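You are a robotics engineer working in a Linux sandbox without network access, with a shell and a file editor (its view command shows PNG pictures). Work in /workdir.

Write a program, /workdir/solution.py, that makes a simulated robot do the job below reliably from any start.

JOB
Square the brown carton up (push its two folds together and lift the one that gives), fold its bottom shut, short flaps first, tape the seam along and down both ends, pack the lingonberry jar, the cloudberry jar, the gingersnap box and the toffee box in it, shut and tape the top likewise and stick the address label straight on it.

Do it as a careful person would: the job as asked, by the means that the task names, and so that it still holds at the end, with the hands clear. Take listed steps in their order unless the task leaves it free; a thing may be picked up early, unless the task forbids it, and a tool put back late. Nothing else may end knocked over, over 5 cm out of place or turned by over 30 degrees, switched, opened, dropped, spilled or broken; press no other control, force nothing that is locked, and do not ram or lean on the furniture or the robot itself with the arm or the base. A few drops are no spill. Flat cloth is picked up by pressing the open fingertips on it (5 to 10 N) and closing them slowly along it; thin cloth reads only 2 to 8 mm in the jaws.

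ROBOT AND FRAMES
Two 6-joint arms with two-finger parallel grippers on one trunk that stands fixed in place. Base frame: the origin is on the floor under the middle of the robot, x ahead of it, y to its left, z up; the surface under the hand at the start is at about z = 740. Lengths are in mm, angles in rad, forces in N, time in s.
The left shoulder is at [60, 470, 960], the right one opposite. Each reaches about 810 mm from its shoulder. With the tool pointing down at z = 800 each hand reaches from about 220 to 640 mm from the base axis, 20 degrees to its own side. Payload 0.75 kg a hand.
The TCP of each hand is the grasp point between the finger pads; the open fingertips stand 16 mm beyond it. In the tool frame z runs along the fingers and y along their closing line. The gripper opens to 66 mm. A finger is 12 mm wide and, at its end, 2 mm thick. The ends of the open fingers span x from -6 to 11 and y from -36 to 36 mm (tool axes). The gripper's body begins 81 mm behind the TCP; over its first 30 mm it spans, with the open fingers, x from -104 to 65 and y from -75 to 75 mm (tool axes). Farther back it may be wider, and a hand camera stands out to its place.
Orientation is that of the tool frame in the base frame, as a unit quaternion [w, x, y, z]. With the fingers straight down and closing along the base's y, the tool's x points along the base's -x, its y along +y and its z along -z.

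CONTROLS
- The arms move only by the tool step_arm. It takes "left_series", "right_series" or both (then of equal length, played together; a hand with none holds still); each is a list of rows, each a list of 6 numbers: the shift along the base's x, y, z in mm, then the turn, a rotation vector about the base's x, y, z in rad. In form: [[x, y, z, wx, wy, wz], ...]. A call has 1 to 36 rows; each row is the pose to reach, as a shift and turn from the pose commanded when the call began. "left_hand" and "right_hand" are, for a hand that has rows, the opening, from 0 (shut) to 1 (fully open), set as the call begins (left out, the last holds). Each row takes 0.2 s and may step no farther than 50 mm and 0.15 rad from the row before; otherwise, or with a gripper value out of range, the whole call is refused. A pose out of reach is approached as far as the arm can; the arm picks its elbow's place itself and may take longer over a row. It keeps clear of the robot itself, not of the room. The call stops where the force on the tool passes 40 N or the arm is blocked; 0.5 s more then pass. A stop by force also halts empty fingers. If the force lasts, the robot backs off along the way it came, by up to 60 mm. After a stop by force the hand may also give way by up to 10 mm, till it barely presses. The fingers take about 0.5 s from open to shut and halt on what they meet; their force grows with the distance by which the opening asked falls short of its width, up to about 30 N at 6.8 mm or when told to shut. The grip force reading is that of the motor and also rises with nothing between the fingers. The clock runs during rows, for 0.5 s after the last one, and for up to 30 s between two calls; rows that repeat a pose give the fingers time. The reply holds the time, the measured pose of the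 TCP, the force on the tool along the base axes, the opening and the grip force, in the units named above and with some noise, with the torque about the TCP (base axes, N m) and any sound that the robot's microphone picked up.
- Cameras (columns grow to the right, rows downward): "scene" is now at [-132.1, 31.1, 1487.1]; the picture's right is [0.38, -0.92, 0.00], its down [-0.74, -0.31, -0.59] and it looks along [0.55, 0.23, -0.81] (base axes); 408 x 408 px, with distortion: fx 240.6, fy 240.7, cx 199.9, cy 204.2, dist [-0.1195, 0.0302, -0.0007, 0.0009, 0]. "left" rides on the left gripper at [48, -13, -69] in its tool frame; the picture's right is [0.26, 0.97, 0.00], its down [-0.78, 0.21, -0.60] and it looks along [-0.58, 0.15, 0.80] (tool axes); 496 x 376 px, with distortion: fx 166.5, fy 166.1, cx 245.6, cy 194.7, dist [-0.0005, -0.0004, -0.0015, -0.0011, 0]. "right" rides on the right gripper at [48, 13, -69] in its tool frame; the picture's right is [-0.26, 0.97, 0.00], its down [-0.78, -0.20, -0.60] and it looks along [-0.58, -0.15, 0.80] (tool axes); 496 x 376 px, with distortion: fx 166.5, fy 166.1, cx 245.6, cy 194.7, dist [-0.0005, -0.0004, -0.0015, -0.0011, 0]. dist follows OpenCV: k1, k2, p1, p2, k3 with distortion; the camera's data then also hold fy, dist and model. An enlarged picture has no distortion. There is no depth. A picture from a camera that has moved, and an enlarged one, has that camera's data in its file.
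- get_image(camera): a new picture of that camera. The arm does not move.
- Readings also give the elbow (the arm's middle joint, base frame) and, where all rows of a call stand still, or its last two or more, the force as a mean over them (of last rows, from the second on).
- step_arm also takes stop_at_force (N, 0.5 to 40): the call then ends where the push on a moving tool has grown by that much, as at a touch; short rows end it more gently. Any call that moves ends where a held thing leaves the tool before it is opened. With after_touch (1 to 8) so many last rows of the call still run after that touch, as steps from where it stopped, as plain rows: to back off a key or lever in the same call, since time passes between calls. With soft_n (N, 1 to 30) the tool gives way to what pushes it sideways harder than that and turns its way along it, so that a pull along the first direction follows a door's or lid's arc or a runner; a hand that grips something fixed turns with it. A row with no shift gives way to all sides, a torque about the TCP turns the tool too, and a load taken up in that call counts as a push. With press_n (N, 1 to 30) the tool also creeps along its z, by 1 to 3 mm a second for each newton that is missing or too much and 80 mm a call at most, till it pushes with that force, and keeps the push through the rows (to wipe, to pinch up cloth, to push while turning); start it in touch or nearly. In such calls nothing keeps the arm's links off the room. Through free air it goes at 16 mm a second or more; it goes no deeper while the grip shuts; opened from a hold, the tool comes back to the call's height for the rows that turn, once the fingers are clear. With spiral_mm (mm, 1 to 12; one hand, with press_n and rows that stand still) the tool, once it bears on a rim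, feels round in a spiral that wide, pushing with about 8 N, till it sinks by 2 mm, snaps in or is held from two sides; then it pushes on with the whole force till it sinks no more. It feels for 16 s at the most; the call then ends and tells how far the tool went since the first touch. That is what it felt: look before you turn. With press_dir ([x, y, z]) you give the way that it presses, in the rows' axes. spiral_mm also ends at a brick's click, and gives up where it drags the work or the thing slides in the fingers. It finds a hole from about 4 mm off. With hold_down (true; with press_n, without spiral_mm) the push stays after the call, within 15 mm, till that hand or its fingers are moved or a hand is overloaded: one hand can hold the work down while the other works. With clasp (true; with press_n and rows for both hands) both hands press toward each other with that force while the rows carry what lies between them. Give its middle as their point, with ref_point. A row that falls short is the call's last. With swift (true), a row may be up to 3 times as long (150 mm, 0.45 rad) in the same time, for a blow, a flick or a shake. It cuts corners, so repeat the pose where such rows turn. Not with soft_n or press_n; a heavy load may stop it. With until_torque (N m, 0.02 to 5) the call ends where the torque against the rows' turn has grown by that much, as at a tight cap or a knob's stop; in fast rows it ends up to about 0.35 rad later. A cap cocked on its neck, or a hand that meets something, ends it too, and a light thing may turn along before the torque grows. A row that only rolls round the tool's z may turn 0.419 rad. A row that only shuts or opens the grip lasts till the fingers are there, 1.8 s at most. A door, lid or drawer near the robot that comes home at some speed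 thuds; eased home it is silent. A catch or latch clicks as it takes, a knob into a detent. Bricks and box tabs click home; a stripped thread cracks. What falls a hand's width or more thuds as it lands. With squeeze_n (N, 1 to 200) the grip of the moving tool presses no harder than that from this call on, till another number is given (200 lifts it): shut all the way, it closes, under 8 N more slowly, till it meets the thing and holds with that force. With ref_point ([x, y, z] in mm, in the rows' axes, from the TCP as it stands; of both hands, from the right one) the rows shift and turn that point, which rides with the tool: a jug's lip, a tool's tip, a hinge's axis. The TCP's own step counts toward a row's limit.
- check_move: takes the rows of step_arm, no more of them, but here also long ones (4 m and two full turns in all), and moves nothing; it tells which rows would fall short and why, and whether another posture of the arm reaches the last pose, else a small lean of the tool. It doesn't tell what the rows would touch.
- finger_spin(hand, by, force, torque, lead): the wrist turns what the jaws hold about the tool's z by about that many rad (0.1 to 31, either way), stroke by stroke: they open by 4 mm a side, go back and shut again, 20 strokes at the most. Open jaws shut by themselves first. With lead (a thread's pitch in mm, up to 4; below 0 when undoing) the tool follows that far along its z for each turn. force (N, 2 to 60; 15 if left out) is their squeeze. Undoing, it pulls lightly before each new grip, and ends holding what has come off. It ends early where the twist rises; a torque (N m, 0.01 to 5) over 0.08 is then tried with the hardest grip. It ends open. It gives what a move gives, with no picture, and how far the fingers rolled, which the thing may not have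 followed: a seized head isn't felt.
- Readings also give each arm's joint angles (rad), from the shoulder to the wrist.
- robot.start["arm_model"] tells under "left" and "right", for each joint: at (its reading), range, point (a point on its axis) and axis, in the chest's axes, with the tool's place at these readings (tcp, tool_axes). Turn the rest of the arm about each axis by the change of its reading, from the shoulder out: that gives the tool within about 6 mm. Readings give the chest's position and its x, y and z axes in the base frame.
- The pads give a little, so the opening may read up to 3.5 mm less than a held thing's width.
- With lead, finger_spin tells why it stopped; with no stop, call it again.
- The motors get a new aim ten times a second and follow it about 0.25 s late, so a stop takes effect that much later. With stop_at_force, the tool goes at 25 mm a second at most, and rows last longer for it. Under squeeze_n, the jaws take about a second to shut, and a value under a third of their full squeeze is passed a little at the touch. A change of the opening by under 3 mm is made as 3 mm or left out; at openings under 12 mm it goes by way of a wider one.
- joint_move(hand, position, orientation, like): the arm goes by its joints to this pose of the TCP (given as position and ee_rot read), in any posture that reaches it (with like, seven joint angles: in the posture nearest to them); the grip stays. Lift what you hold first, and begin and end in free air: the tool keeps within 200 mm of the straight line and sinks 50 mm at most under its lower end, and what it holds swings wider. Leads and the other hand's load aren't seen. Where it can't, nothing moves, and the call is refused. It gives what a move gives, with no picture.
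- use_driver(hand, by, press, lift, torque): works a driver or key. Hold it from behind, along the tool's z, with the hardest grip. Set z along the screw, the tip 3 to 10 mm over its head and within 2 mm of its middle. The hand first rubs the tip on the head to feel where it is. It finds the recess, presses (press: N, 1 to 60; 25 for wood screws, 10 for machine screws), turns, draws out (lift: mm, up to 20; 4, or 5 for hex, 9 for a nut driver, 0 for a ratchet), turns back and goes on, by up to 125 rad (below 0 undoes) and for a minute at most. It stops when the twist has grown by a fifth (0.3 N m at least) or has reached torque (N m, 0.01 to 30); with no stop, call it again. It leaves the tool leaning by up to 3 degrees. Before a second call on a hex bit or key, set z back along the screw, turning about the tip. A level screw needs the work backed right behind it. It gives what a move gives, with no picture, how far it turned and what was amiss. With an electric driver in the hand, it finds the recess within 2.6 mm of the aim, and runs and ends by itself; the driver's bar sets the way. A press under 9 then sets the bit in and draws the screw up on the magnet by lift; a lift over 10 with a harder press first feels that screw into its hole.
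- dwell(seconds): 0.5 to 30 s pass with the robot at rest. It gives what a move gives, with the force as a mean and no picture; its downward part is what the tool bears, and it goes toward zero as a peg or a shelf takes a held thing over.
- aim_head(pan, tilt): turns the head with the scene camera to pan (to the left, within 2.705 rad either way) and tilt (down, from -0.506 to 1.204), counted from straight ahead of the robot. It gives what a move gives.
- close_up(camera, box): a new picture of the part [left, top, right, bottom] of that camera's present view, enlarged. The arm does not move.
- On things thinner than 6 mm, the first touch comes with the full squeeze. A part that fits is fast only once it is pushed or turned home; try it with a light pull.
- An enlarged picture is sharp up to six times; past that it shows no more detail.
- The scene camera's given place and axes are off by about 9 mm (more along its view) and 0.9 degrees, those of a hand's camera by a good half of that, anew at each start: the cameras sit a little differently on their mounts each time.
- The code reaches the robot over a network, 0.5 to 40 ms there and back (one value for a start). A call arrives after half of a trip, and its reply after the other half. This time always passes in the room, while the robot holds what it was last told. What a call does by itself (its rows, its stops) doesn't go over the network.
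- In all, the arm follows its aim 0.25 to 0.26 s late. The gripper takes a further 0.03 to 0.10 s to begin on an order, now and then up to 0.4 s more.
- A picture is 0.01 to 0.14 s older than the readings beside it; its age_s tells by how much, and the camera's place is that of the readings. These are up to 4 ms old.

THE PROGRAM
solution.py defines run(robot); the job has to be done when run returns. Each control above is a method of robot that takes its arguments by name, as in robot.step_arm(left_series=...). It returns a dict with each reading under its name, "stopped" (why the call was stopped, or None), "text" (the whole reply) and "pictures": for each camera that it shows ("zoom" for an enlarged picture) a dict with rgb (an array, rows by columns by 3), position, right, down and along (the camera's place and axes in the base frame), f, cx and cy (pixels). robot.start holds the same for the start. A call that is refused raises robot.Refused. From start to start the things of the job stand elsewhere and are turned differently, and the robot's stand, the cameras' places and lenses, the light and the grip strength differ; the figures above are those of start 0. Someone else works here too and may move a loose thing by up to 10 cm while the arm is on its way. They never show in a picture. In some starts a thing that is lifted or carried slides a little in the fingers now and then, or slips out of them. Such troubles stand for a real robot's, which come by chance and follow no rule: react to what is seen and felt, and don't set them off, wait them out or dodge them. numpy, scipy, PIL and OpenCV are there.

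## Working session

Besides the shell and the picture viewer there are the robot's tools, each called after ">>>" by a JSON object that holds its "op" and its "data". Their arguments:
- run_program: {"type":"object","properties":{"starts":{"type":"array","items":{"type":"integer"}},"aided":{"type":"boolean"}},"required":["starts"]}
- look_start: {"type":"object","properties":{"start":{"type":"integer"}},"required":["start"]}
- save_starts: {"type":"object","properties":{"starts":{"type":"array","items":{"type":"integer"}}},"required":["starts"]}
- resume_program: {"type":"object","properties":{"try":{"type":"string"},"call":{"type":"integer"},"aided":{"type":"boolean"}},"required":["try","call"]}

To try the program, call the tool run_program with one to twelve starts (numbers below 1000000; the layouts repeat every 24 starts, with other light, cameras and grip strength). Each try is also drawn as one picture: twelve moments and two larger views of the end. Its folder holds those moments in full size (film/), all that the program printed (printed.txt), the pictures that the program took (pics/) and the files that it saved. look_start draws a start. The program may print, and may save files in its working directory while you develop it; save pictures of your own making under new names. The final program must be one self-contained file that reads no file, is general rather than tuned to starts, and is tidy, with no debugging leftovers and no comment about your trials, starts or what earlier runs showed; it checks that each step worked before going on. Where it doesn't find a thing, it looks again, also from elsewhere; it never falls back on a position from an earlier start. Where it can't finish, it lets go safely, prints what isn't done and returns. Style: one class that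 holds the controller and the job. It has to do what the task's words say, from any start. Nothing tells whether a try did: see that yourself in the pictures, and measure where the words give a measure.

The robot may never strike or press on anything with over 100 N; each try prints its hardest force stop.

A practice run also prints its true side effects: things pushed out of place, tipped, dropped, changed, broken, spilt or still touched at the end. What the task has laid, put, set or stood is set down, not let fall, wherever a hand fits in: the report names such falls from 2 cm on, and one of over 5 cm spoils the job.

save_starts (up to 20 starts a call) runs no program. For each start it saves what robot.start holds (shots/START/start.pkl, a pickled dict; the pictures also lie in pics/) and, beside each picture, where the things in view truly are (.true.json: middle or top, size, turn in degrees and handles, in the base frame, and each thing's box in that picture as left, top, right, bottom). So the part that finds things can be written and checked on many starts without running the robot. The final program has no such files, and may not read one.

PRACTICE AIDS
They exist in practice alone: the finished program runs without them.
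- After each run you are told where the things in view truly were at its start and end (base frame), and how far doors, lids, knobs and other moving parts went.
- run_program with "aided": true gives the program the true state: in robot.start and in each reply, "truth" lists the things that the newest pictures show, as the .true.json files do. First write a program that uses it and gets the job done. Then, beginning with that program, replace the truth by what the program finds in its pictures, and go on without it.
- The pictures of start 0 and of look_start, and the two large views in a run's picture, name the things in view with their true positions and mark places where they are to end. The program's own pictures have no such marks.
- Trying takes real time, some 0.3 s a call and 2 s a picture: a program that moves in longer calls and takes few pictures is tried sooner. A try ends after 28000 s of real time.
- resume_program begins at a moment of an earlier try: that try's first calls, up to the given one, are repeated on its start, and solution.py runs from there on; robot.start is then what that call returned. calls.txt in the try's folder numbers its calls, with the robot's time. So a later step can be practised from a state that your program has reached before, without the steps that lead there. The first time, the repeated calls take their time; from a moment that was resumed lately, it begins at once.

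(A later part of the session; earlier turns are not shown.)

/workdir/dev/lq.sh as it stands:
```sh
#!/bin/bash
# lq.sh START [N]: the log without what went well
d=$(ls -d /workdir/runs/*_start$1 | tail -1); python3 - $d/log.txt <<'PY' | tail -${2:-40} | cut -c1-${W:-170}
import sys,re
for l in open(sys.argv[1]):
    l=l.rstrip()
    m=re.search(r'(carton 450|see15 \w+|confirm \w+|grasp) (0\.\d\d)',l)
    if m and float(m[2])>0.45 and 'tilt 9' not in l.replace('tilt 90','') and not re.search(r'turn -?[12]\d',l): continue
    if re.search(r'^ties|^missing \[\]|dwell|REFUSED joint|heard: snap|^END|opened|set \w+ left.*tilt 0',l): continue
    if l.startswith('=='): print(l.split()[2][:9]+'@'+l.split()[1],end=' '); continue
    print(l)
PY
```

```bash
cd /workdir/dev; for s in 184 174; do echo "#### $s"; W=170 ./lq.sh $s 60; done
```

```text
#### 184
Giving up: the hands could not be calibrated on the table.
Not done: square the carton up, shut and tape the bottom, pack the gingersnap box, pack the toffee box, pack the lingonberry jar, pack the cloudberry jar, shut and tape t
#### 174
drag@42 square_up@56    pick square the carton up 5 {'left': (-25, 66, 0), 'right': (-25, 62, 38)}
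stand_up@95 Mishap: there is no room to stand the carton up.
stand_up@110 Mishap: there is no room to stand the carton up.
stand_up@125 Mishap: there is no room to stand the carton up.
stand_up@140 Mishap: there is no room to stand the carton up.
stand_up@155 Mishap: there is no room to stand the carton up.
EXC KeyError('mishaps') [('run', 2831), ('run', 2849), ('run', 2103), ('do_job', 2089), ('let_everything_go', 2807)]
```

```bash
cd /workdir/dev; for s in 187 170; do echo "#### $s"; W=170 ./lq.sh $s 50; done
```

```text
#### 187
drag@42 square_up@55    pick square the carton up 2 {'left': (0, 66, 0), 'right': (0, 55, 0)}
square_up@82    pick square the carton up 7 {'left': (0, 66, 0), 'right': (0, 55, 0)}
stand_up@122 stand_up@136    pick carry the carton 4 1
stand_up@152 fold_shor@164 fold_long@174    pick fold a long flap 9 ('left', 1, 0, 40)
tape@189 193    confirm gun 0.44 [ 370. -442.] [-1.  2.  0.] 1 tilt 0
195    confirm gun 0.38 [ 368. -443.] [-2.  0.  0.] 0 tilt 0
247   grasp 0.70 turn -11 err [-1. -4.  2.] w 21.8
261   grasp 0.47 turn -17 err [ -5. -14.  20.] w 22.3
   pick put the tape gun back 6
266   grasp 0.30 turn -38 err [ 40.  -4. -18.] w 21.8
266   grasp 0.39 turn -49 err [ 6. -4. -4.] w 21.8
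   pick put the tape gun back -22
Mishap: there is no room to put the tape gun back.
   pick put the tape gun back -22
Giving up: there is no room to put the tape gun back.
   pick put the tape gun back -22
Not done: shut and tape the bottom, pack the gingersnap box, pack the toffee box, pack the lingonberry jar, pack the cloudberry jar, shut and tape the top, stick the labe
#### 170
drag@42 drag@56 square_up@69 stand_up@108 fold_shor@124 fold_long@134 tape@149 153    confirm gun 0.44 [ 420. -445.] [ 0. -1.  0.] 2 tilt 0
155    confirm gun 0.35 [ 419. -446.] [-0. -1.  0.] 1 tilt 0
215   grasp 0.33 turn -23 err [-11. -34.  58.] w 23.8
215   grasp 0.33 turn -23 err [-11. -34.  58.] w 23.8
220   grasp 0.18 turn 9 err [  37.   -1. -181.] w 21.8
220   grasp 0.39 turn -55 err [-9. -1.  5.] w 21.8
   pick put the tape gun back -3
STOP 221 stopped in row 8 (right hand): the held thing left the tool; the commanded pose is now the
228    see15 gun 0.06 [ 429. -425.] [ 23. -93.   0.] -42 tilt 0
230    see150 gun 0.64 [ 404. -334.] [-1. -1.  0.] 0 tilt 0
roll_over@235    pick clasp the carton 2 {'left': (0, 56), 'right': (70, 33)}
stand_up@263    pick carry the carton 6 4
splay@274 pack@282 pack@299 pack@317 332    set toffee right [ 54. -16.  25.] 92 tilt 0
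pack@336 pack@353 STOP 362 stopped in row 6 (right hand): the held thing left the tool; the commanded pose is now the
Mishap: the gingersnap box has slipped out.
pack@379 396    set ginger right [-56.  12.  27.] -87 tilt 0
pack@399 pack@415 434    set lingon right [-1. 27. 37.] -32 tilt 0
pack@437 pack@454 471    set cloudb right [ -1. -47.  37.] -41 tilt 0
fold_shor@474    pick fold the short flaps -9 {'left': (0,), 'right': (12,)}
Mishap: there is no room to fold the short flaps.
fold_shor@485    pick fold the short flaps -8 {'left': (0,), 'right': (12,)}
Mishap: there is no room to fold the short flaps.
fold_shor@496    pick fold the short flaps -8 {'left': (0,), 'right': (12,)}
Mishap: there is no room to fold the short flaps.
fold_shor@507    pick fold the short flaps -8 {'left': (0,), 'right': (12,)}
Mishap: there is no room to fold the short flaps.
EXC KeyError('mishaps') [('run', 2831), ('run', 2849), ('run', 2103), ('do_job', 2089), ('let_everything_go', 2807)]
```

```bash
cd /workdir/dev; cat c5_job.py
```

```text
class Job:
    # ------------------------------------------------------- what steps share

    def pick(self, what, ways, grips, touch=(), without=(), **options):
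        """The way with the most room for a step: its key, its paths and the postures in which it begins."""
        room, key, paths, tracks = self.choose(ways, self.obstacles('carton', *without), list(touch), openings=for_both(grips), **options)
        if room < -8:
            raise Failed(f'there is no room to {what}')
        return key, paths, {h: t[0] for h, t in tracks.items()}

    def begin(self, starts, opening):
        """Bring hands to where a step begins; a hand that has no part in it waits aside."""
        self.park(*[h for h in HANDS if h not in starts])
        self.travel(starts, {h: for_both(opening)[h] for h in starts})

    def go_to_carton(self, starts, opening):
        self.begin(starts, opening)
        self.confirm_carton()

    def leave_carton(self, expected, *others, flaps=()):
        self.set_carton(expected)
        self.park(*HANDS)
        self.see_carton(*others, flaps=flaps)

    def work(self, poses, **options):
        """Follow poses that are given in the carton's floor frame."""
        self.follow(on_floor(self.carton, poses), **options)

    def press(self, poses, stride, **options):
        """The same where the hands may be held up; says whether they may still press harder."""
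        went = self.play(self.trace(on_floor(self.carton, poses), stride), **options)
        return went and max(np.linalg.norm(self.reading[h + '_ft_force']) for h in poses[0]) < 33

    def rise(self, hands, by, stride=12):
        self.follow({h: [raised(self.aimed(h), by)] for h in hands}, stride=stride)

    def across(self):
        """From the left fingertips to the right ones."""
        return np.subtract(*[position + axes @ TOE for position, axes in map(self.pose, HANDS[::-1])])

    def reach_across(self):
        return np.linalg.norm(self.across())

    def come_down(self, hand, name, pose):
        """Lower the open hand round a thing, looking on the way whether it is still there; gives the pose reached."""
        shift = self.confirm(name, hand)
        self.follow({hand: [raised((pose[0] + shift, pose[1]), 36)]})
        self.settle(hand, within=2.5)
        pose = pose[0] + self.confirm(name, hand, shift), pose[1]
        self.follow({hand: [raised(pose, 33), pose]}, stride=8)
        if self.lag(hand)[2] < -12:
            raise Failed(f'the hand has come down on the {name}')
        return pose

    def touch_down(self, poses):
        """Lower the hands to about these poses, till they bear on something; gives how far each then is above its pose."""
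        def pressing(hand):
            return vec(-self.lag(hand)[2] / 3.5, self.reading[hand + '_ft_force'][2] / 9)

        self.work([lifted(poses, 22)])
        self.work([lifted(poses, 7)], stride=4, rest=1)
        free, loose = {h: pressing(h) for h in poses}, list(poses)
        for height in np.arange(5, -18, -2):
            self.work([{h: raised(poses[h], height) for h in loose}], rest=1)
            loose = [h for h in loose if (pressing(h) - free[h]).max() < 1]
            if not loose:
                return {h: self.pose(h)[0][2] - TABLE - poses[h][0][2] for h in poses}
        raise Failed('a hand finds nothing to bear on')

    # ---------------------------------------------------------- squaring it up

    def squaring(self):
        """Where the flat carton is to be squared up, and how far it is shoved meanwhile."""
        if 'flat' not in self.places:
            self.places['flat'] = self.squaring_place(self.carton)[1]
        if self.places['flat'] is None:
            raise Failed('there is no room to square the carton up')
        return self.places['flat']

    def drag(self):
        goal = self.squaring()[0]
        _, paths, starts = self.pick('drag the carton', self.drag_ways(self.carton, goal), 66)
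        self.go_to_carton(starts, 66)
        level = self.touch_down({h: relative(self.carton['floor'], path[1]) for h, path in paths.items()})
        self.follow({h: [raised(pose, level[h] - 1.5) for pose in path[2:]] for h, path in paths.items()}, stride=7, press_n=8, press_dir=[0, 0, -1])
        self.rise(paths, 65)
        for hand in paths:
            self.take_in(hand, 1.0)
        self.leave_carton(goal, self.carton)

    def square_up(self):
        before, lean = self.carton, self.carton['lean']
        shove = self.squaring()[1] if lean < FLAT else 0
        keys, paths, starts = self.pick('square the carton up', self.square_ways(self.carton, shove), 0)
        self.go_to_carton(starts, 0)
        if lean >= FLAT:
            self.touch_down({'left': raised(relative(self.carton['floor'], paths['left'][1]), -1)})
            self.follow({'right': paths['right'][1:2]})
        elif self.lift_fold(shove, keys, (7.8, 6.5, 9.0)[self.tries['square_up', None] % 3 - 1]):
            lean = 60
        else:
            return self.leave_carton(before, *leaning(before))
        self.bend_over(shove, keys, lean)
        self.leave_carton(squared(before, shove), *leaning(before))

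    def lift_fold(self, shove, keys, height):
        """Push the flat carton's folds together, the right one at this height, and lift it; says whether it came up."""
        def at(lean, squeeze, sink=2.5):
            return {h: raised(self.at_fold(h, lean, squeeze, shove, *keys[h]), level[h] - sink * (h == 'left')) for h in HANDS}

        level = dict.fromkeys(HANDS, 0.0)
        level = self.touch_down({h: raised(pose, -(pose[0] + pose[1] @ HEEL)[2]) for h, pose in at(2, -12).items()})
        lean = math.degrees((height - 2) / 140)
        self.work([at(lean, -12)], stride=1)
        self.settle('right', within=0.7)
        self.work([{'left': at(lean, 0)['left']}], stride=4)
        self.slack['left'] *= 0.3       # its joints' friction holds the left hand, and would add to the force that is read
        pressed, flat = 0.0, None
        for squeeze in range(5, 56, 3):
            gentle = self.press([at(lean + 0.24 * max(0.0, pressed - 5), squeeze)], 4, rest=1)
            pressed = self.reach_across() - 340 + squeeze
            if pressed > 8:
                flat = flat or self.reach_across()
                if self.reach_across() < flat - 3:
                    break
                if pressed > 40 or not gentle:
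                    self.call('dwell', seconds=3)
                    break
        self.press([at(22, 0.7 * squeeze), at(35, 0.35 * squeeze)], 6)
        if self.has_opened():
            self.work([at(48, 4), at(60, 2, 0)], stride=6)
            return True
        if self.reach_across() > 334:
            self.press([at(22, 0.4 * squeeze), at(4, 0.4 * squeeze), at(4, -14)], 6)
        else:
            self.rise(['right'], 30)
            self.work([at(45, -12)], stride=6)
        self.rise(HANDS, 60)
        return False

    def bend_over(self, shove, keys, lean):
        """Take the carton well past square, so that it is about square when it has sprung back."""
        def at(*leans):
            return [{h: self.at_fold(h, a, 2 * (a < 85), shove, *keys[h]) for h in HANDS} for a in leans]

        self.work(at(*[a for a in (20, 35, 48, 60, 70, 80, 88, 95, 102, 110, 120) if a > min(lean, 119)]), stride=6)
        for lean in (130, 138, 146):
            if not self.press(at(lean), 6):
                break
        self.work(at(lean - 12, 110, 100, 89), stride=8)
        self.work([{h: (p + vec(SIDE[h] * 14, 0, 6), r) for h, (p, r) in at(88)[0].items()}])

    # ------------------------------------------------------ carrying the carton

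    def workplace(self):
        """The carton as it is to stand while its next end is shut."""
        top = UPRIGHT if BOTTOM_UP in self.taped else BOTTOM_UP
        if top not in self.places:
            self.places[top] = self.working_place(top)[1]
        if self.places[top] is None:
            raise Failed('there is no room to work on the carton')
        return self.places[top]

    def turn(self, goal):
        before = self.carton
        _, paths, starts = self.pick('turn the carton', self.turn_ways(before, goal), 0)
        self.go_to_carton(starts, 0)
        self.follow({h: p[1:2] for h, p in paths.items()}, stride=12)
        self.settle(*HANDS)
        self.follow({h: p[2:] for h, p in paths.items()}, stride=6, swing=0.05)
        self.rise(HANDS, 60)
        self.leave_carton(goal, before)

    def stand_up(self):
        """One move toward the workplace: straight there, or first up on its end, or first round to where that can be done."""
        before, goal = self.carton, self.workplace()
        if before['top'] is None and min(self.carrying_room(before, goal), self.room_for(self.pinch_ways(before, goal), 30, 0)) < 6:
            top = goal['top']
            room, goal = self.standing_place(before, top)
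            turned = self.turning_place(before, top, room + 2)[1] if room < 2 else None
            if turned:
                return self.turn(turned)
            if goal is None:
                raise Failed('there is no room to stand the carton up')
        _, paths, starts = self.pick('carry the carton', self.pinch_ways(before, goal), 30)
        (hand, path), = paths.items()
        self.go_to_carton(starts, 30)
        self.aimed_at = [changed(goal, lean=90 if self.taped and before['top'] is None else before['lean'], upper=before['upper'].copy())]
        self.settle(hand)
        self.follow({hand: path[1:2]}, stride=8)
        self.grip({hand: 0})
        self.follow({hand: path[2:-2]}, stride=15)
        self.follow({hand: path[-2:-1]}, stride=4)
        self.grip({hand: 30})
        self.follow({hand: path[-1:]}, stride=12)
        self.leave_carton(*self.aimed_at, before)

    def roll_over(self):
        """Take the carton between both hands and roll it a quarter turn."""
        before, goal = self.carton, self.lying_place(self.carton)[1]
        if goal is None:
            raise Failed('there is no room to turn the carton over')
        _, paths, starts = self.pick('clasp the carton', self.clasp_ways(before, goal), CLASPING, kink=0.4)
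        self.go_to_carton(starts, CLASPING)
        self.aimed_at = [changed(goal, lean=before['lean'])]
        self.follow({h: p[1:2] for h, p in paths.items()})
        self.settle(*HANDS)
        self.follow({h: p[2:3] for h, p in paths.items()}, stride=4)
        shift = dict.fromkeys(HANDS, 0.0)
        for k, part in ((2, 0.5), *zip(range(2, 13), [1] * 11)):
            axis, lags = unit(self.across()), {h: self.lag(h) - shift[h] for h in HANDS}
            if k > 2 or part == 1:
                shift = {h: shift[h] + 0.6 * (lags[h] - axis * (axis @ (lags[h] - lags[OTHER[h]])) / 2) for h in HANDS}
            self.push = {h: (TIP * UP, -SIDE[h] * part * 11 * axis @ p[k][1]) for h, p in paths.items()}
            self.follow({h: [(p[k][0] + shift[h], p[k][1])] for h, p in paths.items()}, stride=8, swing=0.06, rest=2 * (k == 2))
            self.note_clasp(paths, k)
            if self.reach_across() < 2 * END - 16:
                break
        self.bear(dict.fromkeys(HANDS))
        axis = unit(self.across())
        self.follow({h: [(self.aimed(h)[0] + SIDE[h] * 22 * axis, self.aimed(h)[1])] for h in HANDS}, stride=6)
        self.rise(HANDS, 50)
        self.leave_carton(*self.aimed_at, before)

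    # ---------------------------------------------------------------- the flaps

    def with_flaps(self, angle, flaps):
        return {**self.carton, 'upper': np.where(np.isin(np.arange(4), flaps), angle, self.carton['upper'])}

    def fold_short_flaps(self):
        def at(*angles):
            return [{h: self.at_short_flap(h, top, a, *keys[h]) for h in HANDS} for a in angles]

        top = self.carton['top']
        keys, _, starts = self.pick('fold the short flaps', self.short_flap_ways(self.carton), 66)
        self.go_to_carton(starts, 66)
        self.work(at(-25))
        self.work(at(*range(-15, 121, 15)), stride=10)
        self.work(at(135, 145, 155, 163) if top == BOTTOM_UP else at(135, 144), stride=4)
        self.call('dwell', seconds=4)
        self.work(at(125, 105, 80, 50), stride=12)
        self.rise(HANDS, 50)
        self.leave_carton(self.with_flaps(90 if top == BOTTOM_UP else 80, SHORT), flaps=SHORT)

    def fold_long_flaps(self):
        empty = self.carton['top'] == BOTTOM_UP
        (first, side, *_), paths, starts = self.pick('fold a long flap', self.first_flap_ways(self.carton), 50, carton_boxes(self.carton, *SIDES))
        second = OTHER[first]
        self.go_to_carton(starts, {first: ASTRIDE * empty, second: 30 if empty else 66})
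        self.follow({h: p[1:2] for h, p in paths.items()}, stride=10)
        if empty:
            self.grip({second: 0})
        self.follow({first: paths[first][2:]}, stride=8)
        self.bear({first: -22 * UP})
        if empty:
            self.grip({second: 30})
        self.follow({second: paths[second][:1]}, stride=12)
        self.set_carton(self.with_flaps(90, [1 + side]))
        _, path, starts = self.pick('fold the other long flap', self.long_flap_ways(self.carton, second, -side), 0,
                                    self.arm_boxes(first, self.aim[first]), enough=10)
        paths.update(path)
        self.travel(starts, {second: 0})
        self.follow({second: paths[second][1:]}, stride=8)
        self.bear({second: -13 * UP})
        self.bear(dict.fromkeys(HANDS))
        self.follow({h: [p[-1], p[-2], p[-4], raised(p[-5], 10), raised(p[-5], 50)] for h, p in paths.items()}, stride=12)
        self.leave_carton(self.with_flaps(48, LONG), flaps=LONG)

    def splay(self):
        def at(*angles):
            return [{h: self.at_long_flap(h, UPRIGHT, a, 55, *keys[h], True) for h in HANDS} for a in angles]

        keys, _, starts = self.pick('bend the long flaps out', self.splay_ways(self.carton), 0)
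        self.go_to_carton(starts, 0)
        self.work(at(20, *range(0, -111, -22)), stride=8)
        self.call('dwell', seconds=4)
        self.work(at(-85, -60, -35), stride=10)
        self.rise(HANDS, 60)
        self.leave_carton(self.with_flaps(SPLAYED[0], LONG), flaps=LONG)

    # ------------------------------------------------------------------- taping

    def take_gun(self):
        self.see('gun')
        _, paths, starts = self.pick('take the tape gun', self.gun_ways(self.things['gun']), 45, without=('gun',), bends={'right': 1}, enough=5)
        self.begin(starts, 45)
        path = paths['right']
        self.come_down('right', 'gun', path[1])
        self.grip({'right': 0}, 5)
        if abs(self.width('right') - HANDLE) > 4:
            raise Failed('the hand has not got the tape gun by its handle')
        self.places.setdefault('gun', self.things['gun'])
        self.follow({'right': path[2:-1]}, stride=10, swing=0.06)
        del self.world['gun']
        self.set_grasp(GUN_GRASP)
        self.opening['right'] = HANDLE
        self.follow({'right': path[-1:]}, stride=12)
< truncated lines 299-362 >
..., top, flaps = hold, self.carton['top'], self.carton['upper'][::2]
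        gap, clear = 35 * (sin(flaps[0]) - sin(flaps[1])), max(10, 70 * cos(min(flaps)))
        above, *way = [self.on_top(top, z, x, y + aside, *axes) for z, aside in ((clear + 18, gap), (clear - 2, gap), (clear / 2, gap), (-5, 0))]
        self.travel({'left': self.posture('left', within(self.carton['floor'], above))}, {'left': opening})
        self.work([{'left': pose} for pose in way], stride=9)
        self.bear({'left': -20 * UP})

    def let_go(self):
        self.bear({'left': None})
        self.rise(['left'], 40, 9)
        self.set_carton(self.with_flaps(90, LONG + SHORT))
        self.park('left')

    def tape(self):
        """One strip: up the right end, along the seam and down the left end, while the left hand holds the carton."""
        before, top, shut = self.carton, self.carton['top'], self.with_flaps(90, LONG + SHORT)
        self.take_gun()
        self.see_grasp()
        (lean, hold), _, starts = self.pick('tape the right end', self.first_end_ways(shut, self.grasp), {'left': 66, 'right': HANDLE},
                                            carton_boxes(shut), bends=TAPING)
        self.travel({'right': starts['right']}, pace=0.6)
        self.confirm_carton()
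        self.hold_down(hold, 66)
        self.see_grasp(True)
        self.steer = self.tilt = 0.0
        force, taken = self.stick(FIRST, lean, 15)
        if not taken:
            self.guide((FIRST, lean, 25), stride=8)
            raise Failed('the tape does not take')
        self.guide((FIRST - 12, lean, 0), force=force + 2, stride=6)
        self.guide((FIRST - 14, lean, 8), (112, lean, 14), stride=6)
        self.stick(130, lean, 12.5)
        self.guide((128, lean, 12), (110, 0.7 * lean, 16), (92, -10, 16), stride=8)
        force = self.roll_on(self.stick(92, -10, 20)[0] + 5, (68, -5), (44, 0), (20, 0))
        self.let_go()
        self.roll_on(force, (-3, 5), (-26, 10), (-49, 10), (-72, 10), (-95, 10))
        _, lean, self.tilt, hold = self.last_end_way(self.carton, self.grasp, self.obstacles('carton'))
        self.steer = 0.0
        self.guide((-95, 15, 11), (-111, 35, 12), (-125, 78, 12), (-134, 78, 12), stride=7)
        self.hold_down(hold, HOLDING)
        self.see_grasp()
        self.roll_on(self.stick(-134, 78, 15)[0] + 2.5, (-151, (78 + lean) / 2), (LAST, lean))
        self.guide((LAST, lean, 16), stride=5)
        self.let_go()
        self.work([{'right': self.cutting(self.grasp, top)}], stride=10)
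        self.put_gun_back()
        self.see_carton(before, flaps=LONG)
        if self.is_taped():
            self.taped.add(top)

    # ------------------------------------------------------------------ packing

    def take_item(self, hand, name, dips):
        """Lift an item; gives the dip at which the hand holds it."""
        room, dip, paths, tracks = self.item_room(hand, name, self.things[name], dips, rolls=ROLLS[:3] if hand == 'left' else (0,))
        if room < -8:
            raise Failed(f'there is no room to take the {name}')
        rolled = abs(paths[hand][1][1][2, 1])
        self.begin({hand: tracks[hand][0]}, min(66, SIZES[name][1] + GAPE + 25 * rolled))
        on = self.come_down(hand, name, paths[hand][1])
        above = raised(on, 75)
        self.grip({hand: 0}, 6, squeeze_n=200 if 'jar' in name else 9)
        if not self.has_item(hand, name):
            raise Failed(f'the hand has not got the {name}')
        self.opening[hand] = SIZES[name][1]
        del self.world[name]
        self.load[hand] = name, self.things[name], [above, on]
        self.held[hand] = self.item_in_hand(name, dip)
        self.follow({hand: [above]}, stride=10)
        return dip

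    def has_item(self, hand, name):
        """A jar is held by its lid, and a box may be held aslant."""
        least, most = (-12, 4) if 'jar' in name else (-6, 13)
        return least < self.width(hand) - SIZES[name][1] < most

    def set_item(self, hand, name, frame, path, packing=False):
        self.travel({hand: inverse(hand, *path[0], 1)[0]}, pace=0.8)
        if packing:
            self.confirm_carton()
        if not self.has_item(hand, name):
            raise Failed(f'the {name} has slipped out')
        self.follow({hand: path[1:-1] + [raised(path[-1], 12)]}, stride=12)
        if packing and self.lag(hand)[2] < -16 and self.tries['pack', name] < 7:
            self.follow({hand: path[-2::-1]}, stride=10)
            raise Failed(f'the {name} does not go down into the carton')
        self.settle(hand)
        self.follow({hand: path[-1:]}, stride=4)
        self.grip({hand: min(66, max(SIZES[name][1], self.width(hand)) + 10)}, 4, squeeze_n=200)
        self.held[hand], self.load[hand] = [], None
        self.follow({hand: path[-2::-1]}, stride=10)
        self.set_thing(name, (frame[0], rz(yaw_of(frame))))
        self.note_set(hand, name)

    def left_dips(self, name):
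        """The most room that the left hand has to take an item, and the dips that leave it enough."""
        rooms = {dip: self.item_room('left', name, self.things[name], [dip], rolls=ROLLS[:3])[0] for dip in DIPS}
        return max(rooms.values()), [dip for dip, room in rooms.items() if room >= min(3, max(rooms.values()) - 1)]

    def shift_item(self, name, place, dips):
        if place is None:
            raise Failed(f'there is no room to set the {name} down')
        _, dip, paths, _ = self.item_room('left', name, place, dips)
        self.take_item('left', name, [dip])
        self.set_item('left', name, place, paths['left'])
        self.park('left')

    def draw_out(self, name, place):
        """Slide a box to a place nearby, between the open fingers."""
        _, _, paths, tracks = self.item_room('left', name, self.things[name], DIPS, rolls=ROLLS)
        self.begin({'left': tracks['left'][0]}, 66)
        position, axes = self.come_down('left', name, paths['left'][1])
        shift = place[0] - self.things[name][0]
        self.follow({'left': [(position + shift + beyond * unit(shift), axes) for beyond in (6, 0)]}, stride=5)
        self.rise(['left'], 75, 10)
        self.set_thing(name, place)
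        self.park('left')

    def set_aside(self, name):
        self.see(name)
        dips = self.left_dips(name)[1]
        self.shift_item(name, self.spare_place(name, dips)[1], dips)

    def unpacked(self):
        """The items that are still to go in: the boxes first, and from right to left."""
        return sorted(set(ITEMS) - set(self.packed), key=lambda name: ('jar' in name, self.things[name][0][1]))

    def pack(self):
        """Put the next item in, or pass it on to where the right hand can take it, or free it from what hems it in."""
        name, *rest = self.unpacked()
        self.see(name)
        ways, frame = self.ways_in(name), self.things[name]
        right = self.item_room('right', name, frame, ways)[0]
        if right < 3:
            left, dips = self.left_dips(name)
            near = sorted((other for other in rest if np.linalg.norm(self.things[other][0] - frame[0]) < 110), key=lambda other: 'box' in other)
            if 'box' in name and max(left, right) < 1:
                room, place = self.drawn_place(name)
                if min(room, self.item_room('left', name, frame, DIPS, rolls=ROLLS)[0]) > max(left + 2, right + 2, 1 if near else -8):
                    return self.draw_out(name, place)
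            room, place = self.passing_place(name, dips, ways)
            if near and max(right, min(left, room)) < (1 if 'jar' in near[0] else -3):
                return self.set_aside(near[0])
            if min(left, room) > right + 2 and self.tries['pack', name] < 6:
                return self.shift_item(name, place, dips)
        self.set_item('right', name, *ways[self.take_item('right', name, ways)], packing=True)
        view = self.look_by('right')
        self.park('right')
        if self.is_packed(name, view):
            self.packed.append(name)
        self.see_carton()
        if len(self.packed) == len(ITEMS):
            self.world = {k: v for k, v in self.world.items() if k not in ITEMS}

    # ---------------------------------------------------------------- labelling

    def label(self):
        self.see('label')
        ways = dict(self.peel_ways(self.things['label']))
        rooms = {key: self.room_for(self.laying_way(key), 0, -50) for key in ways}
        key, paths, starts = self.pick('take the label', [way for way in ways.items() if rooms[way[0]] >= min(-3, max(rooms.values()))], 20,
                                       self.world['label'] + self.world['carton'], ('label',))
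        path = paths['left']
        self.begin(starts, 20)
        self.confirm('label')
        self.follow({'left': path[1:2]})
        self.settle('left')
        self.follow({'left': path[2:3]}, stride=6)
        self.grip({'left': 0}, 5)
        self.follow({'left': path[3:]}, stride=6)
        self.travel(self.pick('lay the label on', self.laying_way(key), 0)[2], pace=0.6)
        if not self.feeder_is_bare():
            raise Failed('the label has stayed on the feeder')
        slip = self.see_label_slip(key)
        try:
            self.confirm_carton()
        except Failed:
            self.see_carton()
        self.lay_label(self.laying_way(key, *slip)[0][1]['left'])
        self.labelled = self.find_label()

    def lay_label(self, path):
        """The right hand holds the label while the left one lets go, and then pats and wipes it on."""
        def on(x, z=0.0):
            return {'right': raised(self.on_label(x, skew, dip), z)}

        skew, dip = self.pick('wipe the label', self.wipe_ways(), 44, carton_boxes(self.carton))[0]
        self.follow({'left': path[1:2]})
        self.settle('left')
        for part in (path[2:4], path[4:6], path[6:9]):
            self.follow({'left': part}, stride=5)
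        self.travel({'right': self.posture('right', within(self.carton['floor'], on(30, 40)['right']))}, {'right': 44})
        self.work([on(30, 2), on(30, -7)], stride=6)
        self.grip({'left': 13})
        self.follow({'left': path[9:]}, stride=5)
        self.work([on(30, 12)])
        self.park('left')
        for x in range(48, -49, -16):
            self.work([on(x, 10), on(x, -2)], stride=6)
            self.bear({'right': -10 * UP})
            self.push.clear()
            self.work([on(x, 10)], stride=6)
        self.work([on(-48, 22), on(50, 22)], grips={'right': 6})
        self.work([on(50, -4), on(-52, -4), on(-52, 30)], stride=6)
        self.leave_carton(self.carton)

    # ------------------------------------------------------------------ the job

    def init_job(self):
        self.carton, self.aimed_at, self.places, self.load = None, [], {}, dict.fromkeys(HANDS)
        self.taped, self.packed, self.labelled = set(), [], False
        self.steer = self.tilt = 0.0
        self.tries = collections.Counter()

    def astray(self, place, step):
        """Whether the carton is too far from a place; the more often it was taken there, the less exact it has to be."""
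        off, tries = relative(self.carton['floor'], place['floor']), self.tries[step, self.carton['top']]
        return tries < 4 and (np.linalg.norm(off[0]) > 14 + 7 * tries or abs(yaw_of(off)) > 5 + 2 * tries)

    def next_step(self):
        """What the carton, as it was last seen, needs next."""
        top, lean, flaps = (self.carton[k] for k in ('top', 'lean', 'upper'))
        if top is None:
            if lean < FLAT and self.astray(self.squaring()[0], 'drag'):
                return self.drag
            return self.square_up if lean < 74 else self.stand_up
        if top in self.taped:
            off = relative(self.places['gun'], self.things['gun'])
            if top == UPRIGHT and (np.linalg.norm(off[0]) > 38 or abs(yaw_of(off)) > 22) and self.tries['tidy_gun', top] < 2:
                return self.tidy_gun
            return self.roll_over if top == BOTTOM_UP else self.label
        if not self.packed and np.abs(flaps).max() < 25 and self.astray(self.workplace(), 'stand_up'):
            return self.stand_up
        if top == UPRIGHT and len(self.packed) < len(ITEMS):
            return self.splay if max(flaps[::2]) > -35 and not self.packed else self.pack
        if min(flaps[::2]) > (34 if self.tries['fold_long_flaps', top] < 2 else 25):
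            return self.tape
        return self.fold_short_flaps if min(flaps[1::2]) < 62 else self.fold_long_flaps

    def let_everything_go(self):
        """After a mishap: put down what the hands carry, take them off the carton and bring them aside."""
        self.push.clear()
        if self.grasp is not None and self.width('right') < HANDLE - 8:
            self.set_grasp(None)
        for hand in HANDS:
            if self.load[hand] and not self.has_item(hand, self.load[hand][0]):
                self.held[hand], self.load[hand] = [], None
            if not self.held[hand]:
                self.grip({hand: np.clip(self.width(hand) + 16, 30, 66)}, squeeze_n=200)
        for hand in HANDS:
            with contextlib.suppress(Failed):
                self.rise([hand], 30)
                self.rise([hand], 50)
        self.park(*[h for h in HANDS if not self.held[h]])
        if self.grasp is not None:
            self.put_gun_back()
        for hand in HANDS:
            if self.load[hand]:
                self.set_item(hand, *self.load[hand])
        self.park(*HANDS)

    def do_job(self):
        mishaps = 0
        while not self.labelled:
            try:
                step, self.aimed_at = self.next_step(), []
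                key = step.__name__, self.unpacked()[0] if step == self.pack else self.carton['top']
                self.tries[key] += 1
                if self.tries[key] > (8 if step == self.pack else 6):
                    break
                step()
            except (Failed, self.robot.Refused) as mishap:
                print(f'Mishap: {mishap}.')
                mishaps += 1
                self.let_everything_go()
                if mishaps > 10:
                    break
                self.take_stock()

    def undone(self):
        steps = {'square the carton up': self.taped or (self.carton and self.carton['lean'] > 74), 'shut and tape the bottom': BOTTOM_UP in self.taped,
                 **{f'pack the {name}': name in self.packed for name in ITEMS},
                 'shut and tape the top': UPRIGHT in self.taped, 'stick the label on': self.labelled}
        return [step for step, done in steps.items() if not done]

    def run(self):
        try:
            self.get_ready()
            self.do_job()
        except (Failed, self.robot.Refused) as mishap:
            print(f'Giving up: {mishap}.')
            with contextlib.suppress(Failed, self.robot.Refused):
                self.let_everything_go()
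        print('Not done: ' + ', '.join(self.undone()) + '.' if self.undone() else 'The carton is packed, taped and labelled.')
```

```bash
cd /workdir/dev; sed -n 295,365p c5_job.py; cat dev.py
```

```text
        del self.world['gun']
        self.set_grasp(GUN_GRASP)
        self.opening['right'] = HANDLE
        self.follow({'right': path[-1:]}, stride=12)

    def put_gun_back(self):
        """It is laid down the way it was taken up, so that its nose is on the table before the hand gets steep."""
        def way():
            self.see_grasp()
            return self.pick('put the tape gun back', self.gun_ways_back(self.places['gun']), 45, bends={'right': 1}, held={'right': []}, enough=5)

        self.travel(way()[2], pace=0.6)
        place, paths, _ = way()
        path = paths['right']
        self.follow({'right': path[1:2]}, stride=10)
        self.set_grasp(None)
        self.set_thing('gun', place)
        self.follow({'right': path[2:-1]}, stride=8, swing=0.06)
        self.grip({'right': 45}, 4)
        self.follow({'right': path[-1:]}, stride=12)
        self.park('right')
        self.see('gun')

    def tidy_gun(self):
        self.take_gun()
        self.put_gun_back()

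    def roller(self):
        """The roller's middle in the carton's floor frame, as the arm's readings have it."""
        return relative(self.carton['floor'], within(within(self.pose('right'), self.grasp), (ROLLER, np.eye(3))))[0]

    def guide(self, *stations, force=0.0, **options):
        """Take the roller through stations (way, lean, off), pressing it on with about this force, and keep it to the seam.
        Pressed on, the gun swivels in the jaws till the roller lies flat, which then runs in line with the TCP."""
        poses = [self.at_seam(self.grasp, self.carton['top'], *s, self.steer, self.tilt) for s in stations]
        normal = outline(self.carton['top'], stations[-1][0])[1]
        self.push['right'] = self.grasp[0] + self.grasp[1] @ ROLLER, -force * normal @ poses[-1][1]
        self.work([{'right': pose} for pose in poses], **options)
        stray = relative(self.carton['floor'], self.pose('right'))[0][1] - poses[-1][0][1] + self.steer if force > 6 else self.roller()[1]
        self.steer = np.clip(self.steer - 0.8 * stray, -12, 12)
        if self.width('right') < HANDLE - 8:
            raise Failed('the tape gun has slipped out')

    def stick(self, way, lean, most):
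        """Press the roller on till the tape is heard to take, or with the most force: the force, and whether it was heard."""
        self.guide((way, lean, 8), stride=10, rest=1)
        self.guide((way, lean, 0), stride=3, rest=1)
        taken = 'rip' in self.heard()
        for force in np.arange(2.5, most + 0.1, 2.5):
            self.guide((way, lean, 0), force=force, rest=2)
            if 'rip' in self.heard() or (taken and force >= 5):
                return force, True
        return most, False

    def roll_on(self, force, *stations):
        """Roll the tape on through stations (way, lean), pressing harder where it isn't heard to run."""
        silent = 0
        for station in stations:
            self.guide((*station, 0), force=force, stride=6)
            silent = 0 if 'rip' in self.heard() else silent + 1
            if silent > 1:
                raise Failed('the tape does not run')
            force += 4 * silent
        return force

    def hold_down(self, hold, opening):
        """The left fingers come down to both sides of the gap between the long flaps, and press them shut."""
        (x, y, *axes), top, flaps = hold, self.carton['top'], self.carton['upper'][::2]
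        gap, clear = 35 * (sin(flaps[0]) - sin(flaps[1])), max(10, 70 * cos(min(flaps)))
        above, *way = [self.on_top(top, z, x, y + aside, *axes) for z, aside in ((clear + 18, gap), (clear - 2, gap), (clear / 2, gap), (-5, 0))]
        self.travel({'left': self.posture('left', within(self.carton['floor'], above))}, {'left': opening})
import pickle, time, json, os
np.set_printoptions(precision=1, suppress=True, linewidth=170)
TRACE=[]
class Dev:
    n=0
    def call(self,name,**k):
        self.n+=1
        try: r=super().call(name,**k)
        except self.robot.Refused as e: print('REFUSED',name,str(e)[:200]); raise
        if not hasattr(self,'truth'): self.truth={}
        self.take_truth(r)
        if 'left_position' in r: TRACE.append(dict(n=self.n,name=name,t=r['time_s'],stop=r['stopped'],heard=self.heard(),floor=(self.carton or {}).get('floor'),**{h:dict(q=self.joints(h),aim=self.aim[h].copy(),read=self.read_joints(h),slack=self.slack[h].copy(),trim=self.trim[h].copy(),err=self.joint_error[h].copy(),moved=h+'_series' in k,F=np.array(r[h+'_ft_force']),T=np.array(r[h+'_wrist_torque']),w=r[h+'_gripper_width']) for h in HANDS}))
        if r.get('stopped'): print('STOP',self.n,r['stopped'][:90])
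        for l in r['text'].split('\n'):
            if not l.startswith(('time_s','left_','right_','chest','head pan','left joints','right joints','picture','truth','taken','stops so far','stopped in')) and 'heard: rip' not in l and 'times; it has' not in l and l.strip() and name!='check_move' and not self.mock(): print('  >>',self.n,l[:200])
        return r
    def take_truth(self,r):
        if r.get('truth'):
            self.fresh=set()
            for t in r['truth']:
                if getattr(self,'gauge',None):
                    a,d=self.gauge; t=dict(t); f=lambda p:[round(float(v),1) for v in rz(a)@vec(*p)+d]
                    if 'centre' in t: t['centre']=f(t['centre'])
                    if 'yaw' in t: t['yaw']=round(t['yaw']+a,1)
                    if t.get('handles'): t['handles']=[f(h) for h in t['handles']]
                k=t['name'].replace('brown carton ','').replace('brown ',''); self.truth[k]=t; self.fresh.add(k)
    def free_way(self,hand,goal,*a):
        t=time.time(); w=super().free_way(hand,goal,*a)
        if getattr(self,'verbose',0) or time.time()-t>3: print('   way',hand,'%.1fs'%(time.time()-t),*[np.degrees(q).round().astype(int) for q in [self.aim[hand]]+w])
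        return w
    def show(self,*hs,tag=''):
        for h in hs:
            p,R=self.pose(h)
            print(self.n,tag,h[0],'p',p,'lag',self.lag(h),'rot',np.degrees(turn_of(self.aimed(h)[1]@R.T)),'F',np.round(self.reading[h+'_ft_force']),'w',self.width(h),self.reading[h+'_gripper_force'])
    def dump(self,name):
        pickle.dump({k:v for k,v in self.__dict__.items() if k not in('robot','reading','heard','ties','log','last','choose') and not callable(v)},open(name+'.pkl','wb'))
LEAF={0:(175,116,318,117),1:(241,96,385,83),2:(185,92,325,71),3:(218,71,362,50),4:(215,94,357,80),5:(216,85,357,86),6:(218,64,358,80),7:(234,104,378,84),8:(233,55,372,90),9:(215,87,357,89),10:(210,107,348,81),11:(184,105,322,122),12:(172,100,307,128),13:(255,103,395,77),14:(176,52,318,75),15:(217,113,355,96),16:(253,88,394,98),17:(215,107,355,103),18:(162,81,302,63),19:(166,85,306,104),20:(230,78,370,80),21:(250,52,395,53),22:(235,82,376,101),23:(172,65,312,78)}
class Truth:
    """perception stand-ins"""
    def note(s,name,score,frame):
        k={'label':'address label','gun':'blue tape gun','board':'preserve board'}.get(name,name); t=s.truth.get(k)
        if 'jar' in k and t: t=min([s.truth[j] for j in ITEMS[2:]],key=lambda t:np.linalg.norm(frame[0]-t['centre']))
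        if s.joint_error['left'].any() and score<0.55 and name!='board': print('  ',name[:8],'%.2f'%score,*([(frame[0]-t['centre'])[:2],'' if 'jar' in k else round(wrap(yaw_of(frame)-t['yaw'],180),1)] if t else [frame[0][:2]]),end='\n' if name==ITEMS[3] else ';')
    def set_gauge(s):
        P=[(s.things[n][0][:2],vec(*s.truth[k]['centre'][:2])) for n,k in (('carton','carton'),('label','address label'),('gun','blue tape gun'),('toffee box',)*2,('gingersnap box',)*2) if n in s.things and k in s.truth]
        A,Bq=map(np.array,zip(*P)); f=lambda x:(Bq@rz(x[0])[:2,:2].T+x[1:]-A).ravel()
        x=least_squares(f,np.zeros(3),loss='cauchy').x; s.gauge=(x[0],vec(*x[1:],0))
    def mock(s): return type(s.robot).__name__=='Mock'
    def true_world(s,i):
        T=s.truth; fr=lambda t:(vec(*t['centre']),rz(t['yaw']))
        s.set_thing('board',fr(T['preserve board'])); s.things['label']=fr(T['address label'])
        s.things.update({k:fr(T[k]) for k in ITEMS})
        for k in ITEMS: s.world[k]=item_boxes(k,s.things[k])
        if 'address label' in T: s.world['label']=placed(fr(T['address label']),[block((-60,-35,-75),(60,85,0)),block((-38,-57,-2),(38,0,0))])
        s.things['gun']=fr(T['blue tape gun']); s.world['gun']=placed(s.things['gun'],GUN)
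        u=LEAF[i]; p,q=vec(900-3*u[1],700-3*u[0],TABLE),vec(900-3*u[3],700-3*u[2],TABLE)
        s.world['leaflet']=placed(((p+q)/2,rz(bearing(q-p))@rx(-15)),[block((-215,0,0),(215,20,280))])
    def true_carton(s):
        T=s.truth; c=T['carton']; yaw=c['yaw']; x,y,z=c['centre']
        t=[T[k]['now'] for k in('right wall','left wall') if k in s.fresh] or [T.get('left wall',{'now':88})['now']]; t=t[0]
        now=lambda k,e:T.get('%s %s flap'%(k,e),{'now':0})['now']
        if c['tilt']<45: return lying_carton(x,y,yaw,t)
        if c['tilt']>135:
            o=vec(x,y,0)+rz(yaw)@vec(70*cos(t),0,0); k=lying_carton(*(o-rz(yaw)@vec(70*cos(t),0,0))[:2],yaw,t,True); k['upper']=vec(*[now(a,'top') for a in('back','right','front','left')]); return k
        up=1 if z>830 else -1; o=vec(x,y,0)+rz(yaw)@vec(70*cos(t),up*71.75,0)
        if up>0: return standing_carton(o[0],o[1],yaw,BOTTOM_UP,[now(a,'bottom') for a in('front','right','back','left')],t)
        return standing_carton(o[0],o[1],yaw,UPRIGHT,[now(a,'top') for a in('back','right','front','left')],180-t)
    def record(s,tag,view,**more):
        if s.mock(): return
        view={k:v for k,v in view.items() if k not in('colours','edges','layers')}
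        cv2.imwrite('s%03d_%s.png'%(s.n,tag),view['rgb'][...,::-1])
        pickle.dump(dict(tag=tag,view=view,**more,things=dict(s.things),held=dict(s.held),wood=s.wood,truth={k:dict(v) for k,v in s.truth.items()},fresh=set(s.fresh),prior=s.carton,q={h:s.joints(h) for h in HANDS},open={h:s.width(h) for h in HANDS},grasp=s.grasp,world=dict(s.world)),open('d%03d_%s.pkl'%(s.n,tag),'wb'))
    def off(s,c):
        if 'carton' not in s.fresh: return ''
        t=s.true_carton(); r=relative(t['floor'],c['floor'])
        return ' err %s %.0f tilt %d lean %.0f %s'%(r[0][:2].round(),yaw_of(r),s.truth['carton']['tilt'],t['lean'],t['upper'].round())
    def look(s,point,width):
        s.last=super().look(point,width); return s.last
    def note_carton(s,width,score,c,found):
        s.record('carton',s.last)
        print(s.n,'%.0fs carton'%s.reading['time_s'],width,'%.2f'%score,c['floor'][0][:2].round(),round(yaw_of(c['floor'])),'lean %.0f'%c['lean'],c['upper'].round(),'|'+s.off(c))
    def note_confirm(s,view,found):
        s.record('confirm',view)
        if not found or found[0]<0.42: print(s.n,'  confirm',found and '%.2f'%found[0],s.off(s.carton))
    def note_opened(s,view,scores):
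        s.record('up',view); print(s.n,'  opened',np.round(scores,2).tolist(),s.off(s.carton))
    def note_thing(s,name,tag,view,score,frame):
        s.record('thing',view,name=name,how=tag); k={'label':'address label','gun':'blue tape gun'}.get(name,name); t=s.truth.get(k) if k in s.fresh else None
        if 'jar' in k and t: t=min([s.truth[j] for j in ITEMS[2:] if j in s.truth],key=lambda t:np.linalg.norm(frame[0]-t['centre']))
        print(s.n,'  ',tag,name[:6],'%.2f'%score,frame[0][:2].round(),*([(frame[0]-t['centre']).round(),'' if 'jar' in k else round(wrap(yaw_of(frame)-t['yaw'],180)),'tilt',t['tilt']] if t else []))
    def note_set(s,hand,name):
        if s.mock(): return
        s.record('set',s.look_by(hand),name=name,hand=hand); t=s.truth.get(name)
        if 'jar' in name and t: t=min([s.truth[j] for j in ITEMS[2:] if j in s.truth],key=lambda t:np.linalg.norm(s.things[name][0]-t['centre']))
        if t: print(s.n,'   set',name[:6],hand,relative(s.carton['floor'],(vec(*t['centre']),np.eye(3)))[0].round(),round(t['yaw']-yaw_of(s.carton['floor'])),'tilt',t['tilt'])
    def true_grasp(s):
        g=s.truth.get('blue tape gun')
        if not g or not g.get('handles') or 'blue tape gun' not in s.fresh: return None
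        C=vec(*g['centre']); d=unit(vec(*g['handles'][0])-C); p,R=s.pose('right'); y=R@GUN_GRASP[1][:,1]
        z=unit(np.cross(-d,y)); G=np.column_stack([-d,np.cross(z,-d),z])@rz(-math.degrees(math.atan2(18,94)))
        return relative((p,R),(C,G))
    def note_grasp(s,score,g,view):
        t=s.true_grasp(); s.record('grasp2',view,true=t); rl=lambda g:g[0]+g[1]@ROLLER
        print(s.n,'  grasp %.2f'%score,'turn %.0f'%np.degrees(turn_of(g[1]@GUN_GRASP[1].T))[1],'err',t and (rl(g)-rl(t)).round(),'w',s.width('right'))
    def guide(s,*st,**k):
        super().guide(*st,**k)
        if not s.mock() and s.truth and SWIVEL and k.get('force') and (st[-1][0] in(FIRST-12,20,-49,-95,LAST) or st[-1][0] in(92,-134) and 'rip' in s.heard()):
            keep=s.reading; heard=s.heard(); v=s.look_by('right'); t=s.true_grasp(); s.record('rc',v); s.reading=keep
            if t: print(s.n,'     at',st[-1][0],'f %.1f steer %.0f'%(k['force'],s.steer),heard[7:],'w',s.width('right'),'turn %.0f'%np.degrees(turn_of(t[1]@GUN_GRASP[1].T))[1],relative(s.carton['floor'],within(within(s.pose('right'),t),(ROLLER,np.eye(3))))[0].round(),'tilt',s.tilt)
    def note_clasp(s,paths,k):
        if s.mock() or not CLASP: return
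        keep=s.reading; v=s.look(s.pose('left')[0]/2+s.pose('right')[0]/2,450); s.record('clasp',v); s.reading=keep; c=s.truth['carton']; R=s.carton['floor'][1]
        print(s.n,'   clasp',k,'%.0f'%s.reach_across(),*[((s.pose(h)[0]-paths[h][k][0])@R).round().astype(int) for h in HANDS],'tilt',c['tilt'],'yaw',c['yaw'],'z',c['centre'][2])
    def note_tape(s,view,g):
        s.record('tape',view)
        if g.min()<0.3: print(s.n,'  tape',(g*100).round())
    def note_packed(s,name,score):
        if score<0.5: print(s.n,'  packed',name[:6],'%.2f'%score)
    def note_feeder(s,view,w): s.record('feeder',view); print(s.n,'  feeder %.2f'%w)
    def note_slip(s,view,score,slip,values): s.record('slip',view); print(s.n,'  slip %.2f'%score,slip[0].round(),'%.1f'%yaw_of(slip),values[4:].round())
    def note_label(s,view,score,frame):
        s.record('label',view); t=s.truth.get('address label'); r=relative(s.carton['floor'],frame)
        print(s.n,'  label %.2f'%score,r[0].round(),round(yaw_of(r)),t and (relative(s.carton['floor'],(vec(*t['centre']),np.eye(3)))[0].round(),round(t['yaw']-yaw_of(s.carton['floor'])),t['tilt']))
    def pick(s,what,ways,grips,touch=(),without=(),**options):
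        choose=s.choose; got=[]
        def spy(*a,**k): got.append(choose(*a,**k)); return got[-1]
        s.choose=spy
        try: return super().pick(what,ways,grips,touch,without,**options)
        finally:
            del s.choose
            if got and got[-1][0]<9: print('   pick',what,'%.0f'%got[-1][0],str(got[-1][1])[:70] if "gun back" not in what else "")
    def next_step(s):
        t=time.process_time(); f=super().next_step(); s.dump('at%03d'%s.n)
        print('== %d %s %.0fs cpu %.0f'%(s.n,f.__name__,s.reading['time_s'],time.process_time()),*(['plan %.0f'%(time.process_time()-t)] if time.process_time()-t>5 else []))
        if (f.__name__,s.carton['top'])==UNTIL or f.__name__==UNTIL: raise KeyError('until')
        return f
    def let_everything_go(s):
        if not s.mock(): s.record('mishap',s.look(s.carton['frame'][0],600))
        s.mishaps=getattr(s,'mishaps',0)+1
        if s.mishaps>MISHAPS: raise KeyError('mishaps')
        return super().let_everything_go()
    def get_ready(s):
        if STATE: return
        if s.mock():
            s.overview=s.picture('scene'); s.true_world(layout_of(s)); s.set_carton(s.true_carton()); return
        super().get_ready()
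        if s.truth: s.set_gauge()
class Mocked:
    def __getattribute__(s,name):
        if name in MOCKED and type(object.__getattribute__(s,'robot')).__name__=='Mock': return lambda *a,**k:MOCKED[name]
        return object.__getattribute__(s,name)
    def width(s,hand):
        return HANDLE if s.mock() and hand=='right' and s.opening[hand] in(0,HANDLE) else super().width(hand)
MOCKED=dict(see_label_slip=(0,0),see_carton=None,confirm_carton=None,has_opened=True,see=None,confirm=np.zeros(3),see_grasp=None,is_taped=True,is_packed=True,feeder_is_bare=True,look_by=None,find_label=True,has_item=True,take_stock=None)
UNTIL=None; MISHAPS=2; SWIVEL=False; CLASP=False
LAYC= {0: [434.0, 280.0], 1: [506.0, 215.0], 2: [508.0, 156.0], 3: [518.0, 107.0], 4: [507.0, 249.0], 5: [534.0, 130.0], 6: [517.0, 141.0], 7: [467.0, 62.0], 8: [518.0, 76.0], 9: [484.0, 130.0], 10: [458.0, 92.0], 11: [427.0, 140.0], 12: [446.0, 340.0], 13: [504.0, 106.0], 14: [529.0, 271.0], 15: [519.0, 170.0], 16: [474.0, 16.0], 17: [446.0, 111.0], 18: [515.0, 246.0], 19: [467.0, 262.0], 20: [537.0, 179.0], 21: [592.0, 36.0], 22: [520.0, 124.0], 23: [497.0, 199.0]}
def layout_of(b): return min(LAYC,key=lambda i:np.hypot(*(vec(*LAYC[i])-b.truth['address label']['centre'][:2])))
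def quiet(f):
    def run(robot):
        import contextlib,traceback,sys
        if type(robot).__name__=='Mock': return f(robot)
        out=sys.stdout
        with open('log.txt','w',buffering=1) as o, contextlib.redirect_stdout(o):
            try: f(robot); print('END')
            except Exception as e:
                tb=traceback.extract_tb(e.__traceback__); print('EXC',repr(e),[(t.name,t.lineno) for t in tb][-5:])
        pickle.dump(TRACE,open('trace.pkl','wb'))
        print(''.join(open('log.txt').readlines()[-1:]))
    return run
```

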